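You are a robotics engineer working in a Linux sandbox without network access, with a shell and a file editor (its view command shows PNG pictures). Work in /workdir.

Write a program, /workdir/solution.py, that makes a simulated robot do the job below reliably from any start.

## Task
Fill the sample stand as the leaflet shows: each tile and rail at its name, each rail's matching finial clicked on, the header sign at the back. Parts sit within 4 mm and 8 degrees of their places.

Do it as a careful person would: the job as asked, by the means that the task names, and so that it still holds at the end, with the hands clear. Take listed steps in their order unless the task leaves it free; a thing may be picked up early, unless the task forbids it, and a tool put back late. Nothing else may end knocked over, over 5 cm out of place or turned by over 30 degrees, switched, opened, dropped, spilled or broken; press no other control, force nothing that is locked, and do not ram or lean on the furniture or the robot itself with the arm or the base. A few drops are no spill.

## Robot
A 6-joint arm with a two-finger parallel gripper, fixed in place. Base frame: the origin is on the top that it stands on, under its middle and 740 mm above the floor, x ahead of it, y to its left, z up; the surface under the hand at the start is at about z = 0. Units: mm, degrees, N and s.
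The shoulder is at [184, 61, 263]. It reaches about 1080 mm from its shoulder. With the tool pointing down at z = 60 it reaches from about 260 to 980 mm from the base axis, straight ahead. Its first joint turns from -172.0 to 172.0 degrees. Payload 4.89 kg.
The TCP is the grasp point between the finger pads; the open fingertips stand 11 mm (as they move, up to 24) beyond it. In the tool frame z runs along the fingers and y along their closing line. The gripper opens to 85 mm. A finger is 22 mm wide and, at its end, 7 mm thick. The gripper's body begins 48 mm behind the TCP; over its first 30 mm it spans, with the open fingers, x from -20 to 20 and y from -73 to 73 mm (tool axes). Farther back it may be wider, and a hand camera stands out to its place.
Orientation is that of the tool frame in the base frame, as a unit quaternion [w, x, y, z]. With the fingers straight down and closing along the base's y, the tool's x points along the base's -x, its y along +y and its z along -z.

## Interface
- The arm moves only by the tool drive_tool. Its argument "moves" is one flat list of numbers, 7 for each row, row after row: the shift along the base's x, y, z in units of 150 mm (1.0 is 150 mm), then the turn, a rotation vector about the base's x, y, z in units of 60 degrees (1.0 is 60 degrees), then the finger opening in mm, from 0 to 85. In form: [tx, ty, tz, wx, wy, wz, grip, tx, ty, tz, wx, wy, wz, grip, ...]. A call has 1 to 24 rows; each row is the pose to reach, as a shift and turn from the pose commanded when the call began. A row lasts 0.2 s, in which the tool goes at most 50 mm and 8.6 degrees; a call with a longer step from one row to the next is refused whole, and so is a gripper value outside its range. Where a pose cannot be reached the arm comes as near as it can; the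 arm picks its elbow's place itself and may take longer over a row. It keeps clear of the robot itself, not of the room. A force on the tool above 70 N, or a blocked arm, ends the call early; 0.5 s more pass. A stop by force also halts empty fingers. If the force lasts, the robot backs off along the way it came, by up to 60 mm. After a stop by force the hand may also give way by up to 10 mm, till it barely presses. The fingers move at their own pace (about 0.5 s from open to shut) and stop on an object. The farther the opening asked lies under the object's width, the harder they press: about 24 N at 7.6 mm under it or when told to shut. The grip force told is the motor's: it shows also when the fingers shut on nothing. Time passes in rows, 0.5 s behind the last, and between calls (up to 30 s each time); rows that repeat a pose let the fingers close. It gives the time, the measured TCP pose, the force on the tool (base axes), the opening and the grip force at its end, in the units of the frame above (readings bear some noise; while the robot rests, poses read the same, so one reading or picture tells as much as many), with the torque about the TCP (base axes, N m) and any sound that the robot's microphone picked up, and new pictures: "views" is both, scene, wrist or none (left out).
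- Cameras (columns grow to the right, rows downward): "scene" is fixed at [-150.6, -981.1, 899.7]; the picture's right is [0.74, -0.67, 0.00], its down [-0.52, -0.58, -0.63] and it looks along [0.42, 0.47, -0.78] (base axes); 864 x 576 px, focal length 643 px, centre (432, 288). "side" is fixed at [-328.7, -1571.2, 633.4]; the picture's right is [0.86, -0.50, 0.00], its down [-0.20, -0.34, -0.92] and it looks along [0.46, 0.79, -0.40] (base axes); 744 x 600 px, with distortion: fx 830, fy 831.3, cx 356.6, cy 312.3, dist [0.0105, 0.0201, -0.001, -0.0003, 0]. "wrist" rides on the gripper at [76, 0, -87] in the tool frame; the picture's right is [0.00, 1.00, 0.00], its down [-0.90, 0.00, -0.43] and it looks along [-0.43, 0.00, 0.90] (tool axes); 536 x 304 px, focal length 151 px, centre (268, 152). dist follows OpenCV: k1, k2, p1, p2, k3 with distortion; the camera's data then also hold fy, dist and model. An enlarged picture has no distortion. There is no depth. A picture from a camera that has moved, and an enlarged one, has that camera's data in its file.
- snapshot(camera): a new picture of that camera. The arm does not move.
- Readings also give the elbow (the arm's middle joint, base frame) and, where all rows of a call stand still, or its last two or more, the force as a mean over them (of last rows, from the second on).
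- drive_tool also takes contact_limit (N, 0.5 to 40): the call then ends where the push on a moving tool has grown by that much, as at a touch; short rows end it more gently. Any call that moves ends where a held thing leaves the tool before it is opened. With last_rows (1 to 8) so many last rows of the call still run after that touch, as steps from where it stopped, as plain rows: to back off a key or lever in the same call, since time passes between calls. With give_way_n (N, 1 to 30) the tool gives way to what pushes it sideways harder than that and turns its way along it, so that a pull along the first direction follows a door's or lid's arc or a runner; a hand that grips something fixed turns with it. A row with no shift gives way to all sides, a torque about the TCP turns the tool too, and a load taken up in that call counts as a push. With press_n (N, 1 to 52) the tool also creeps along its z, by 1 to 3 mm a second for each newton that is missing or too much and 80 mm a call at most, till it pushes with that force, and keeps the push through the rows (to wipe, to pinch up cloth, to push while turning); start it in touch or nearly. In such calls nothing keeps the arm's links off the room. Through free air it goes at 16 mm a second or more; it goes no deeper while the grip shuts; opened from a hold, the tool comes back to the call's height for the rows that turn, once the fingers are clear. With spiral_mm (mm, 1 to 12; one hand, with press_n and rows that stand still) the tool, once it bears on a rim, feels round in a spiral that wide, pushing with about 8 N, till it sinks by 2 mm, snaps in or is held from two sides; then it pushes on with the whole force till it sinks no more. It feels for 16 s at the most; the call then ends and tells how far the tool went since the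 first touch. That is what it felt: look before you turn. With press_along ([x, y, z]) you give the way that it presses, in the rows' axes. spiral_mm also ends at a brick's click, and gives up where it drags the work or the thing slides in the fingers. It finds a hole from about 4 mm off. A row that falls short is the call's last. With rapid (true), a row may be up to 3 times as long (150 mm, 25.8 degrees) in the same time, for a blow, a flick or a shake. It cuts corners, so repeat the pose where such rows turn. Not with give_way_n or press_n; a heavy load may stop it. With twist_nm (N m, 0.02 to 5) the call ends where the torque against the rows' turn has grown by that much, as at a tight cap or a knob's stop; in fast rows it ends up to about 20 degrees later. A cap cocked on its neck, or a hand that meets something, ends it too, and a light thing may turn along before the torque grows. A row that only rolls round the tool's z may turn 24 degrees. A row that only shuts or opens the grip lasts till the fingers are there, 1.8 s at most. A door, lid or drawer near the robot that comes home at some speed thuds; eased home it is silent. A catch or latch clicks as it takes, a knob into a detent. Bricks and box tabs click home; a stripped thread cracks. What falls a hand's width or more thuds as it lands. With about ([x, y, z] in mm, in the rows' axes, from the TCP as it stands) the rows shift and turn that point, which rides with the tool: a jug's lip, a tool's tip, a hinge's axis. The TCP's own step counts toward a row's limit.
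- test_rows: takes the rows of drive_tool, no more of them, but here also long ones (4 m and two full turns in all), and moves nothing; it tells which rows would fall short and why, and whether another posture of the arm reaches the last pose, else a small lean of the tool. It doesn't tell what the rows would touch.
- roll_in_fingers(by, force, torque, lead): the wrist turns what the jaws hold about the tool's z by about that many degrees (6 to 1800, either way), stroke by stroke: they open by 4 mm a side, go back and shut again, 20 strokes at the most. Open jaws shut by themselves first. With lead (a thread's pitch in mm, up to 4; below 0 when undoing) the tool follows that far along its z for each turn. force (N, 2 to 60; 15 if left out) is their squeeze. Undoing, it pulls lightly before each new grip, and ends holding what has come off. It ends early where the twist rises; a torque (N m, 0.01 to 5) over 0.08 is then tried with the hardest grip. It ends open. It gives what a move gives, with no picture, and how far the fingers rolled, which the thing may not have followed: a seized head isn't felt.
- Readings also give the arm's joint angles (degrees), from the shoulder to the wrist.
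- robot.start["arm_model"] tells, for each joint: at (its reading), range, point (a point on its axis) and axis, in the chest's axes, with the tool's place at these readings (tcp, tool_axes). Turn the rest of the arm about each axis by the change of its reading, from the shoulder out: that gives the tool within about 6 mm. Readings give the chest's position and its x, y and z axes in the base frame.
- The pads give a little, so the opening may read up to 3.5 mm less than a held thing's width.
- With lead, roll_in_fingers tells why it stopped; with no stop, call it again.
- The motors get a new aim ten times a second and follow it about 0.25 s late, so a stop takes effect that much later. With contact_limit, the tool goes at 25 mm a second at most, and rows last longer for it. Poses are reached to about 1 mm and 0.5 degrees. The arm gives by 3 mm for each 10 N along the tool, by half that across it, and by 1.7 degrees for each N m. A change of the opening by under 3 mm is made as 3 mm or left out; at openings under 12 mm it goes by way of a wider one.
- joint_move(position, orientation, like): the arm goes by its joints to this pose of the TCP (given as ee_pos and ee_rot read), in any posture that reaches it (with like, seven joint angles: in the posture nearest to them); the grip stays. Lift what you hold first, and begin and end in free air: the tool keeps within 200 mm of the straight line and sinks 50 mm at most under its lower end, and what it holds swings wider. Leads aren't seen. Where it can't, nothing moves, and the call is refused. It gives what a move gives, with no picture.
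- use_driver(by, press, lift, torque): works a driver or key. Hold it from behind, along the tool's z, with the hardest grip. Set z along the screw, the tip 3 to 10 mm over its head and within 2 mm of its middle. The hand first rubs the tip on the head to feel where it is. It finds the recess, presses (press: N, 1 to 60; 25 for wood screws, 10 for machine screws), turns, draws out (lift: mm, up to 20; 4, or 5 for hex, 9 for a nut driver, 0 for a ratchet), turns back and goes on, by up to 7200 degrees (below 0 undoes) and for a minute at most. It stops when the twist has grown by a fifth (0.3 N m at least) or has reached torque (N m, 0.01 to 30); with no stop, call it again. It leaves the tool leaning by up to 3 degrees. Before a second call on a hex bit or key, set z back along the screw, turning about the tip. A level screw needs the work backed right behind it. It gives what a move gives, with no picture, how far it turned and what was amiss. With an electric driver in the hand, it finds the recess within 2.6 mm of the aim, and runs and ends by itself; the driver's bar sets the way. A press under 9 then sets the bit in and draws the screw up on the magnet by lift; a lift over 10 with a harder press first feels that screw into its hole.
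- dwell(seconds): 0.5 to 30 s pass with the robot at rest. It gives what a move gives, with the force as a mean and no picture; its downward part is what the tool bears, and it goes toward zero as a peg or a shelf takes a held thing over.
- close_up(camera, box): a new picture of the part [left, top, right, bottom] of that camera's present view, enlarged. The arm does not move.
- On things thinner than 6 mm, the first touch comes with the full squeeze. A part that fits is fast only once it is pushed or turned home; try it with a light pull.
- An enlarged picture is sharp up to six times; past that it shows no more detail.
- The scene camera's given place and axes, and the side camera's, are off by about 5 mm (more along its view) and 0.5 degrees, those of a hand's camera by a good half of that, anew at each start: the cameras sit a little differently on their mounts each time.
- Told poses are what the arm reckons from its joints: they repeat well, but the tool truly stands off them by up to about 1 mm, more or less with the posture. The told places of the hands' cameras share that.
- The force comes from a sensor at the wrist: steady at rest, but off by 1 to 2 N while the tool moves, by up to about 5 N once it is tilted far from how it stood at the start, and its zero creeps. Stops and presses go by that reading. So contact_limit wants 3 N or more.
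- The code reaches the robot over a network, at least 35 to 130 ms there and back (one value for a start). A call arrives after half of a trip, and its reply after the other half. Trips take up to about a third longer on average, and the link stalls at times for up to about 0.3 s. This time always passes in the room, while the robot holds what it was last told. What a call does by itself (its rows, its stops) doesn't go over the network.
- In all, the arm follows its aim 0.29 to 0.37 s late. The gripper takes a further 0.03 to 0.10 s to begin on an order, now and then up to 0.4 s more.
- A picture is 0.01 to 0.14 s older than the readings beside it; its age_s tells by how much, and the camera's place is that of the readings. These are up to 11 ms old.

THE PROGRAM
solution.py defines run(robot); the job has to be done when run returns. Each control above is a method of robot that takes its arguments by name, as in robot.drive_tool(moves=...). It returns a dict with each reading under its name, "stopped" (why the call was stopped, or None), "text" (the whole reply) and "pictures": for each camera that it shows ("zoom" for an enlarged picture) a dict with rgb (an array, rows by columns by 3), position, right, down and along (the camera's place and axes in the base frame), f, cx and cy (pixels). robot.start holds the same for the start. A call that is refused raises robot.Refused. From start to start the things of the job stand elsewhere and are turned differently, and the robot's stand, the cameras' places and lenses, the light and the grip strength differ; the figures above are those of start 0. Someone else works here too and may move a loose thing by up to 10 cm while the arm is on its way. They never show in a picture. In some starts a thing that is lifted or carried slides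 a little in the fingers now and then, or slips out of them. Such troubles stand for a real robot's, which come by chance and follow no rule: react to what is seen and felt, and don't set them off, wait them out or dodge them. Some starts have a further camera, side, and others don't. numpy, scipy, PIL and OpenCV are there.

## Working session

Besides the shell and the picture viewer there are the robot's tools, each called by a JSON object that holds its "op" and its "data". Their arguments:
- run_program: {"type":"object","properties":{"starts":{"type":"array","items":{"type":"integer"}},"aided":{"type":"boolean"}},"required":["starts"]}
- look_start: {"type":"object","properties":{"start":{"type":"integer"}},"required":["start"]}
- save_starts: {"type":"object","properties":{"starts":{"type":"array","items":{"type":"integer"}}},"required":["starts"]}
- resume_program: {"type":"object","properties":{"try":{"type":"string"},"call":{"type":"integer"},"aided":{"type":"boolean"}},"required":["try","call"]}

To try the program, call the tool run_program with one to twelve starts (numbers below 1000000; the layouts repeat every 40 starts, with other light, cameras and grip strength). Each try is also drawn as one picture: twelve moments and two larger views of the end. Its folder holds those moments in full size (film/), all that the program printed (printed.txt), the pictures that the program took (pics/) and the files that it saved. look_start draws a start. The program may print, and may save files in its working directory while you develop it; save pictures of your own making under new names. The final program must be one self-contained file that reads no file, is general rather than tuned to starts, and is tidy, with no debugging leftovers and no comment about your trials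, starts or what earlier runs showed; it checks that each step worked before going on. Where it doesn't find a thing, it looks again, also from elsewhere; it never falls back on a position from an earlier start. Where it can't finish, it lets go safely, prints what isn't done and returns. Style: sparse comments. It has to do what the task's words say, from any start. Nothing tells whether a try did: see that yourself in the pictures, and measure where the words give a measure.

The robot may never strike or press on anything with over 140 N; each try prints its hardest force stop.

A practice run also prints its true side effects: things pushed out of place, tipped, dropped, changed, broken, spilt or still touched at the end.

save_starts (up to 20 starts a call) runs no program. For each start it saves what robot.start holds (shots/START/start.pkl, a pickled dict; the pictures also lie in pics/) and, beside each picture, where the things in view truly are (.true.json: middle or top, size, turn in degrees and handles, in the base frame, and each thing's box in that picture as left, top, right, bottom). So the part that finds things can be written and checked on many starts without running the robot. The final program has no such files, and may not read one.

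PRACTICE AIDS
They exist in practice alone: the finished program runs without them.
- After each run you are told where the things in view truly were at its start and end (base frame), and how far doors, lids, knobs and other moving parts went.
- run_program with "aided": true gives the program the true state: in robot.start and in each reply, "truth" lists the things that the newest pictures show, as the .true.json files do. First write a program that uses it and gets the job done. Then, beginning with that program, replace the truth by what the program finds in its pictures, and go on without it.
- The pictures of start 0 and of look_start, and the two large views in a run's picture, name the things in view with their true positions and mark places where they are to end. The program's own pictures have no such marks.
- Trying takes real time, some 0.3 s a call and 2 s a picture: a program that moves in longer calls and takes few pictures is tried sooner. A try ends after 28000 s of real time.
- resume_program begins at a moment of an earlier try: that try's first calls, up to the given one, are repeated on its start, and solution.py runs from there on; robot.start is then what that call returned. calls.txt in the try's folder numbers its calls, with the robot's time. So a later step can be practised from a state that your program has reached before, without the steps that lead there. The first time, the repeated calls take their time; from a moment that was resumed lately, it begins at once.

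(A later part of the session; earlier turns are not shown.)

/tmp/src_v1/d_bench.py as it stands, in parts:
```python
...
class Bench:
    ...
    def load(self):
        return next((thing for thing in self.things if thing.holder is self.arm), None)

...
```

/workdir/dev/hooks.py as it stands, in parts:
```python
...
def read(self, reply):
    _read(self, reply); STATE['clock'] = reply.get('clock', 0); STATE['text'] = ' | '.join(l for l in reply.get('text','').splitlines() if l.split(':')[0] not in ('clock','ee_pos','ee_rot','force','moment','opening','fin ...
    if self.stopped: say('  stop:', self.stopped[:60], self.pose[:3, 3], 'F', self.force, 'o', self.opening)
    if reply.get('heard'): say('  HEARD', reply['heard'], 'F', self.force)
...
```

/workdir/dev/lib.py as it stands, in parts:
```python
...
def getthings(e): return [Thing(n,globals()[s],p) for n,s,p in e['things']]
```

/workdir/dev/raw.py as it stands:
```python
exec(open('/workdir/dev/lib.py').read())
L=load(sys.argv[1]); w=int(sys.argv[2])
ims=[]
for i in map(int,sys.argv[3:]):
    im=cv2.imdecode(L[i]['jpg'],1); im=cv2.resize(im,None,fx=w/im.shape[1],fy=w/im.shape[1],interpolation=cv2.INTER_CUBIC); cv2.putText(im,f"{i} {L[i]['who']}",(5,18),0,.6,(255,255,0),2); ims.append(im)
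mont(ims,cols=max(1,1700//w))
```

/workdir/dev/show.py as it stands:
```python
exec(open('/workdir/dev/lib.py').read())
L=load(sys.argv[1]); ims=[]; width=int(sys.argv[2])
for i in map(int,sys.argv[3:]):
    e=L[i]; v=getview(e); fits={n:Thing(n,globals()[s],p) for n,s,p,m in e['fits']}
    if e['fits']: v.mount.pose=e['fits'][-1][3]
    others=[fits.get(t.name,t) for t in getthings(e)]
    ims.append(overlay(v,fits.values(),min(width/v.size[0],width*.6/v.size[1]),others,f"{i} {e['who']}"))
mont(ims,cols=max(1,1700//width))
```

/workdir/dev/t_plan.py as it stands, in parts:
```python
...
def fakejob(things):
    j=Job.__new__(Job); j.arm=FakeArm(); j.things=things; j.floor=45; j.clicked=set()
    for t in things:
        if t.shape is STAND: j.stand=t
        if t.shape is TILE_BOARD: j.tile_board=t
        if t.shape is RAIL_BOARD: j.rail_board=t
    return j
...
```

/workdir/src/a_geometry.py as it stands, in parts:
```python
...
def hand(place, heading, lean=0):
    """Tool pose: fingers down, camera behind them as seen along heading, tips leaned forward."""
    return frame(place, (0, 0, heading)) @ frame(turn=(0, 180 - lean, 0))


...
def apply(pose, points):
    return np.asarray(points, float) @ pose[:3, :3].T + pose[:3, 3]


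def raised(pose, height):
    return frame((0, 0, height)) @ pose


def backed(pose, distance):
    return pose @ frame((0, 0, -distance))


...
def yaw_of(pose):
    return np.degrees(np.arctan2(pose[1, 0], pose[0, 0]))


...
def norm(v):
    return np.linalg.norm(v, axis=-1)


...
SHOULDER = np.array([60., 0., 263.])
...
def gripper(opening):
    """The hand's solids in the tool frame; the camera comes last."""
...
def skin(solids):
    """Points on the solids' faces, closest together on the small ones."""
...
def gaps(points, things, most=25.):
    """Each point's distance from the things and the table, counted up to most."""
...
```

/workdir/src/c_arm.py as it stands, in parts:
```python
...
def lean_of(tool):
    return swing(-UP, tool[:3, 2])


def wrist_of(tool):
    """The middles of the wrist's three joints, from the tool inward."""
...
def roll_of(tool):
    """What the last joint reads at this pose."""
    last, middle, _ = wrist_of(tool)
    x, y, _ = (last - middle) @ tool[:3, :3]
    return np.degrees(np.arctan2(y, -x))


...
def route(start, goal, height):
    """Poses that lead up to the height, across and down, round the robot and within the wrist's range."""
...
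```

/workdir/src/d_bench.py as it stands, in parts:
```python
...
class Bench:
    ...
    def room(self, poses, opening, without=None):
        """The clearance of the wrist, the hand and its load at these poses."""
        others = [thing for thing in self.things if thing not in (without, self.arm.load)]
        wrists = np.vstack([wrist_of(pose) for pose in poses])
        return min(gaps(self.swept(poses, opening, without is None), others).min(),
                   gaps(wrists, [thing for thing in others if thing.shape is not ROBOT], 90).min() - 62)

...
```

View /tmp/o.png

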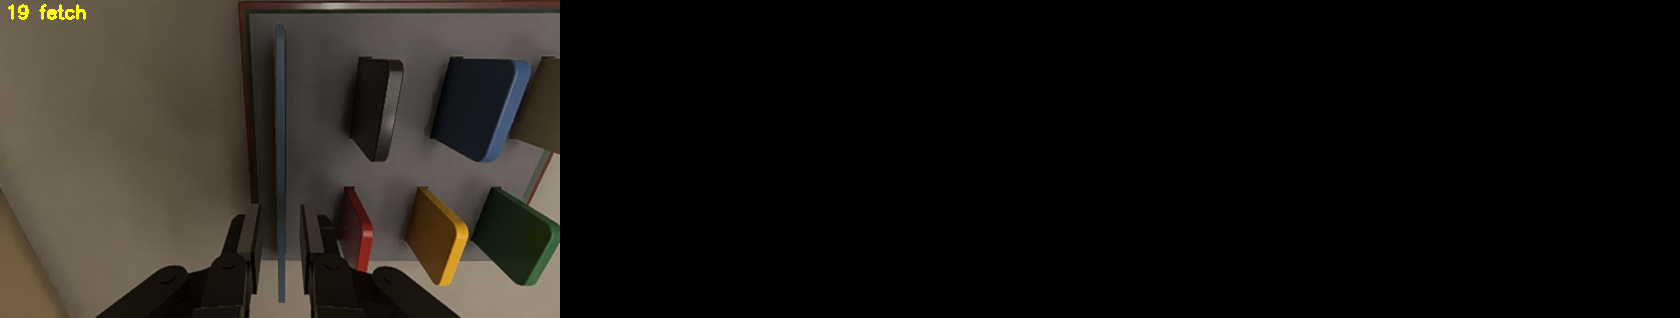

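```bash
cd /workdir; sed -n 165,185p runs/013_start79/trace.txt | cut -c1-200; cat > /tmp/dbg.py <<'E'
__name__='x'
exec(open('/workdir/dev/t_plan.py').read())
for run in ('13:74','13:53','13:79'):
    L=load(run); e=L[-1]; th=getthings(e); j=fakejob(th); by={t.name:t for t in th}
    print(run,e['who'],e['tool'][:3,3],lean_of(e['tool']),roll_of(e['tool']))
    start=e['tool']
    if run!='13:79': start=raised(backed(start,-40),30)
    goal=hand(by['brass rail'].middle+[0,0,100],yaw_of(start)+180,0)
    for p in [start]+route(start,goal,200):
        w=wrist_of(p); print(p[:3,3],lean_of(p),round(roll_of(p)),'near',round(norm((w[2]-SHOULDER)[:2])),round(norm((w[0]-SHOULDER)[:2])),'far',round(norm(w[2]-SHOULDER)),'room',round(j.room([p],27),1))
E
python3 /tmp/dbg.py; python3 dev/raw.py 13:76 850 18
```

```text
     kept 1
[462]  fit examine brass rail v[95] 0.86 d[-0.35 -1.11 -0.09] [-0.44  0.63  0.  ]
[467]  fit examine brass rail v[95, 96] 0.66 d[-0.31  0.61  0.07] [-0.09 -0.12  0.  ]
[467] examine brass rail True 96 [ 266.27 -698.7    18.68] [-0.64  0.77  0.02] TRUE [264.0, -695.0, 19.0] yaw 40.0 tilt 90
[467] plan brass rail to stand width (20, 27) tcp in part [-15.61   0.    75.01] [ 0.87 -0.   -0.5 ] lean [-22.25 -18.34   0.  ] roll -38 room 1.3
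[480]  fit fetch brass rail v[97] 0.76 d[ 0.07 -0.74  0.42] [-0.58  0.04  0.01]
[486] fetched brass rail o 19.5
[491]  fit sight stand v[98] 0.78 d[ 0.94  0.97 -0.25] [ 0.    0.02 -0.06]
[491]  fit sight stand v[99] 0.53 d[-0.  0.  0.] [-0. -0.  0.] mount [-3.9   0.03 -5.21] [-0.04  0.19 -0.06]
[491]  fit sight brass rail v[98] 0.78 d[-0.47 -0.28 -0.49] [-0.23  0.68  0.  ]
[491] sight brass rail True over seat [ 0.33  0.42 45.96] yaw 0.2 up [0.8 0.2] 1.00 lean [59.89  0.13 -0.  ] roll 2
[495]   stop: stopped in row 14: the force on the tool changed by as much  [ 246.2 -611.5   86. ] F [-0.7  2.5  2.4] o 19.5
[498]  fit sits brass rail v[100] 0.86 d[ 0.16 -0.17 -0.88] [-0.07 -0.24 -0.  ]
[498] sits brass rail stand True [ 0.16 -0.17 -0.88] yaw 0.0 up [-0.24  0.07] 1.00 TRUE [246.0, -596.0, 55.0] yaw 12.0 tilt 0
nickel finial: it is not to be found
copper finial: it is not to be found
brass finial: it is not to be found
no clear way leads there
Not in place: nickel finial, copper finial, brass finial
[548] END real 524 cpu 126
13:74 bare_spots [ 171.9 -166.2   69.5] [ 0.08 30.02 -0.  ] -60.12755993756559
[ 151.89 -166.14   64.87] [ 0.08 30.02 -0.  ] -65 near 137 270 far 141 room -16.2
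[ 151.89 -166.14  200.  ] [ 0.08 30.02 -0.  ] -65 near 137 270 far 217 room 25.0
[ 183.65 -165.25  200.  ] [ 0.07 26.27 -0.  ] -62 near 153 284 far 233 room 25.0
[ 215.41 -164.36  200.  ] [ 0.06 22.51 -0.  ] -60 near 168 298 far 247 room 25.0
[ 247.17 -163.47  200.  ] [ 0.05 18.76 -0.  ] -58 near 183 311 far 260 room 25.0
[ 278.93 -162.58  200.  ] [ 0.04 15.01 -0.  ] -55 near 198 325 far 272 room 25.0
[ 310.69 -161.69  200.  ] [ 0.03 11.26 -0.  ] -53 near 212 339 far 283 room 25.0
[ 342.45 -160.8   200.  ] [ 0.02  7.5  -0.  ] -50 near 227 353 far 293 room 25.0
[ 374.2  -159.91  200.  ] [ 0.01  3.75 -0.  ] -48 near 242 367 far 303 room 25.0
[ 405.96 -159.03  200.  ] [ 0. -0.  0.] -45 near 256 381 far 313 room 25.0
[ 405.96 -159.03  149.47] [ 0. -0.  0.] -45 near 256 381 far 287 room 21.8
13:53 bare_spots [ 181.7 -189.7   61.4] [15.11 25.95 -0.  ] -37.25466064873755
[ 164.4  -179.63   56.77] [15.11 25.95 -0.  ] -40 near 197 319 far 201 room -12.3
[ 164.4  -179.63  200.  ] [15.11 25.95 -0.  ] -40 near 197 319 far 270 room 25.0
[ 195.45 -190.01  200.  ] [13.22 22.71 -0.  ] -38 near 212 334 far 284 room 25.0
[ 226.49 -200.4   200.  ] [11.33 19.46 -0.  ] -36 near 227 349 far 297 room 25.0
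[ 257.54 -210.79  200.  ] [ 9.45 16.22 -0.  ] -34 near 242 364 far 310 room 25.0
[ 288.58 -221.18  200.  ] [ 7.56 12.97 -0.  ] -32 near 257 379 far 322 room 25.0
[ 319.63 -231.57  200.  ] [ 5.67  9.73 -0.  ] -30 near 272 394 far 333 room 25.0
[ 350.67 -241.96  200.  ] [ 3.78  6.49 -0.  ] -28 near 288 409 far 344 room 25.0
[ 381.72 -252.35  200.  ] [ 1.89  3.24 -0.  ] -26 near 303 425 far 355 room 25.0
[ 412.77 -262.74  200.  ] [ 0. -0.  0.] -24 near 319 440 far 366 room 25.0
[ 412.77 -262.74  149.88] [-0. -0.  0.] -24 near 319 440 far 344 room 21.6
13:79 insert [ 246.1 -644.7  105.5] [60.39  0.33 -0.  ] 1.6939097175327889
[ 246.1 -644.7  105.5] [60.39  0.33 -0.  ] 2 near 816 875 far 817 room 20.3
[ 246.1 -644.7  200. ] [60.39  0.33 -0.  ] 2 near 816 875 far 828 room 25.0
[ 246.11 -638.56  200.  ] [52.84  0.29 -0.  ] 2 near 781 852 far 798 room 25.0
[ 246.12 -632.42  200.  ] [45.29  0.25 -0.  ] 2 near 745 826 far 766 room 25.0
[ 246.12 -626.27  200.  ] [37.74  0.21 -0.  ] 3 near 706 797 far 731 room 25.0
[ 246.13 -620.13  200.  ] [30.19  0.17 -0.  ] 3 near 667 765 far 695 room 25.0
[ 246.14 -613.99  200.  ] [22.65  0.13 -0.  ] 4 near 627 731 far 657 room 25.0
[ 246.15 -607.85  200.  ] [15.1   0.08 -0.  ] 4 near 587 696 far 619 room 25.0
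[ 246.16 -601.7   200.  ] [ 7.55  0.04 -0.  ] 4 near 547 660 far 579 room 25.0
[ 246.17 -595.56  200.  ] [ 0. -0.  0.] 5 near 509 624 far 540 room 25.0
[ 246.17 -595.56  150.64] [-0. -0.  0.] 5 near 509 624 far 526 room 25.0
```

View /tmp/o.png

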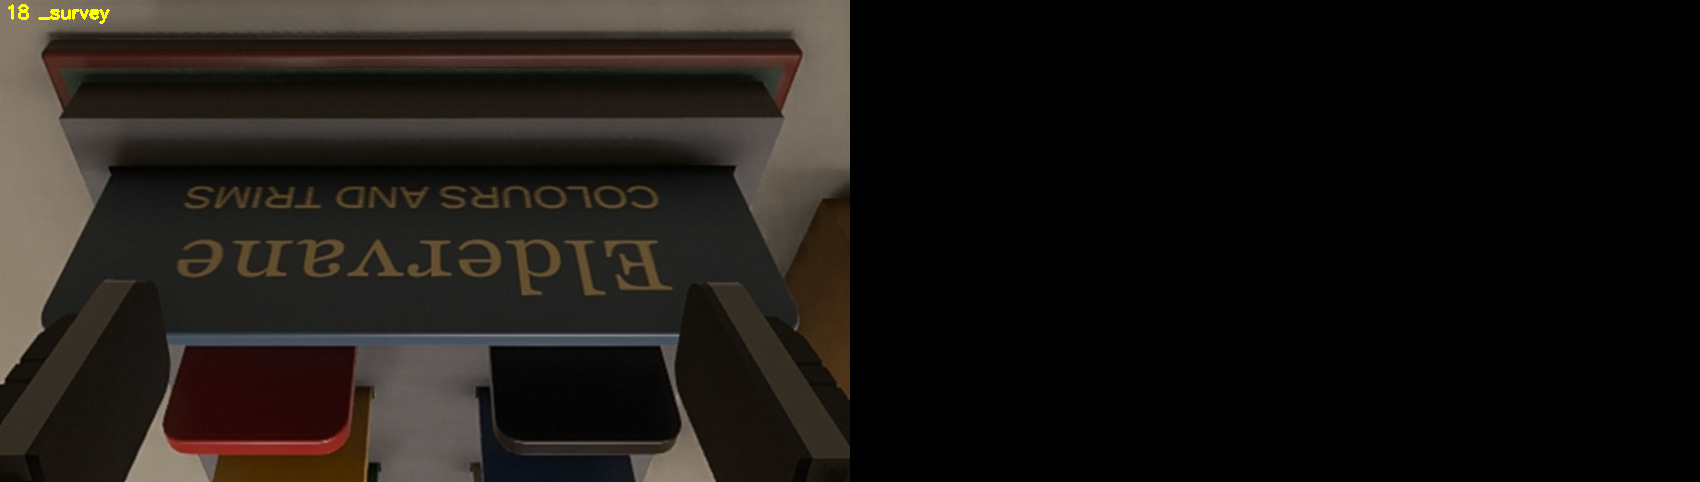

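```bash
cd /workdir; cat > /tmp/dbg.py <<'E'
__name__='x'
exec(open('/workdir/dev/t_plan.py').read())
L=load('13:79'); e=L[89]; th=getthings(e); j=fakejob(th); by={t.name:t for t in th}
print(e['tool'][:3,3], e['opening'])
tool=e['tool'].copy(); tool[:3,3]=[251.8,-680.8,43.1]
for d in (0,13):
  t=backed(tool,-d)
  for k,s in enumerate(gripper(27)):
    pts=apply(t,skin(s[None]))
    g={x.name:round(gaps(pts+0,[x],25).min(),1) for x in th if gaps(pts,[x],25).min()<min(12,pts[:,2].min()-.01)}
    if g: print(d,k,s[:3],g)
for run in ('13:74','13:53'):
    L=load(run); e=L[-1]; th=getthings(e); j=fakejob(th); s=e['tool']
    print([round(j.room([raised(s,h)],27),1) for h in range(0,120,10)])
    print([round(gaps(apply(raised(s,h),[[0,0,13]]),th[:1],40)[0]-13.5,1) for h in range(0,120,10)])
E
python3 /tmp/dbg.py; python3 dev/show.py 13:79 850 88 89; grep -n "fall short" -r dev/*.py runs/*/printed.txt | head -5 | cut -c1-500
```

```text
[ 239.3 -665.8   62.9] 27.3
0 0 [  0.   -17.25   4.64] {'rail board': np.float64(10.7), 'brass rail': np.float64(3.3)}
0 1 [  0.   -24.     1.64] {'brass rail': np.float64(11.0)}
0 6 [ 0.   17.25  4.64] {'rail board': np.float64(10.7), 'brass rail': np.float64(3.7)}
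0 7 [ 0.   24.    1.64] {'brass rail': np.float64(11.4)}
0 8 [  0.    25.   -19.86] {'stand': np.float64(5.8)}
0 9 [  0.    30.5  -28.36] {'stand': np.float64(10.8)}
13 0 [  0.   -17.25   4.64] {'rail board': np.float64(1.3), 'brass rail': np.float64(3.4)}
13 1 [  0.   -24.     1.64] {'rail board': np.float64(7.8), 'brass rail': np.float64(10.3)}
13 2 [  0.   -25.   -19.86] {'brass rail': np.float64(7.3)}
13 3 [  0.   -30.5  -28.36] {'brass rail': np.float64(10.8)}
13 6 [ 0.   17.25  4.64] {'rail board': np.float64(1.3), 'brass rail': np.float64(3.7)}
13 7 [ 0.   24.    1.64] {'rail board': np.float64(7.7), 'brass rail': np.float64(10.7)}
13 8 [  0.    25.   -19.86] {'stand': np.float64(1.6), 'brass rail': np.float64(7.8)}
13 9 [  0.    30.5  -28.36] {'stand': np.float64(1.4), 'brass rail': np.float64(11.2)}
13 10 [  0.    32.1  -41.86] {'stand': np.float64(10.9)}
[np.float64(-2.0), np.float64(-6.8), np.float64(-9.5), np.float64(-9.5), np.float64(-7.5), np.float64(-0.3), np.float64(6.4), np.float64(15.0), np.float64(23.5), np.float64(25.0), np.float64(25.0), np.float64(25.0)]
[np.float64(-6.9), np.float64(-8.1), np.float64(-8.1), np.float64(-8.1), np.float64(-8.1), np.float64(-5.2), np.float64(3.6), np.float64(13.3), np.float64(23.1), np.float64(26.5), np.float64(26.5), np.float64(26.5)]
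[np.float64(0.0), np.float64(-2.6), np.float64(-4.9), np.float64(-7.3), np.float64(-7.3), np.float64(-5.6), np.float64(1.0), np.float64(8.0), np.float64(16.3), np.float64(25.0), np.float64(25.0), np.float64(25.0)]
[np.float64(6.5), np.float64(2.7), np.float64(2.6), np.float64(2.6), np.float64(2.6), np.float64(2.6), np.float64(4.5), np.float64(10.7), np.float64(18.9), np.float64(26.5), np.float64(26.5), np.float64(26.5)]
dev/t_reach.py:11:    R.append((w[2]@f,w[2][2],norm(w[2]),norm(lean_of(p)),w[0]@f,'would fall short' not in t, norm(p[:2,3]-[60,0]),p[2,3], int(re.search(r'\d+',t)[0]) if 'would fall short' in t else 0))
runs/004_start6/printed.txt:37:{'stopped': None, 'text': "would fall short: row 3 (row 3: the arm would meet the robot's body; short by 130.0 mm and 0.0 degrees; another posture of the arm reaches the last pose)", 'would fall short': "row 3 (row 3: the arm would meet the robot's body; short by 130.0 mm and 0.0 degrees; another posture of the arm reaches the last pose)", 'truth': [{'name': 'sample stand', 'centre': [520.0, -300.0, 45.0], 'size': [330.0, 170.0, 90.0], 'yaw': -180.0, 'tilt': 0, 'fo
runs/008_start34/printed.txt:5:would fall short: row 10, 11, 12, 13, 14, 15, 16, 17, 18, 19, 20, 21, 22, 23, 24 (row 10: the arm would meet the robot's body; short by 12.0 mm and 0.0 degrees; no clear posture reaches the last pose 
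runs/008_start34/printed.txt:6:would fall short: row 15, 16, 17, 18, 19, 20, 21, 22, 23, 24 (row 15: the arm would meet the robot's body; short by 4.0 mm and 0.0 degrees; no clear posture reaches the last pose from here)
runs/008_start34/printed.txt:7:would fall short: row 16, 17, 18, 19, 20, 21, 22, 23, 24 (row 16: the arm would meet the robot's body; short by 4.0 mm and 0.0 degrees; no clear posture reaches the last pose from here)
```

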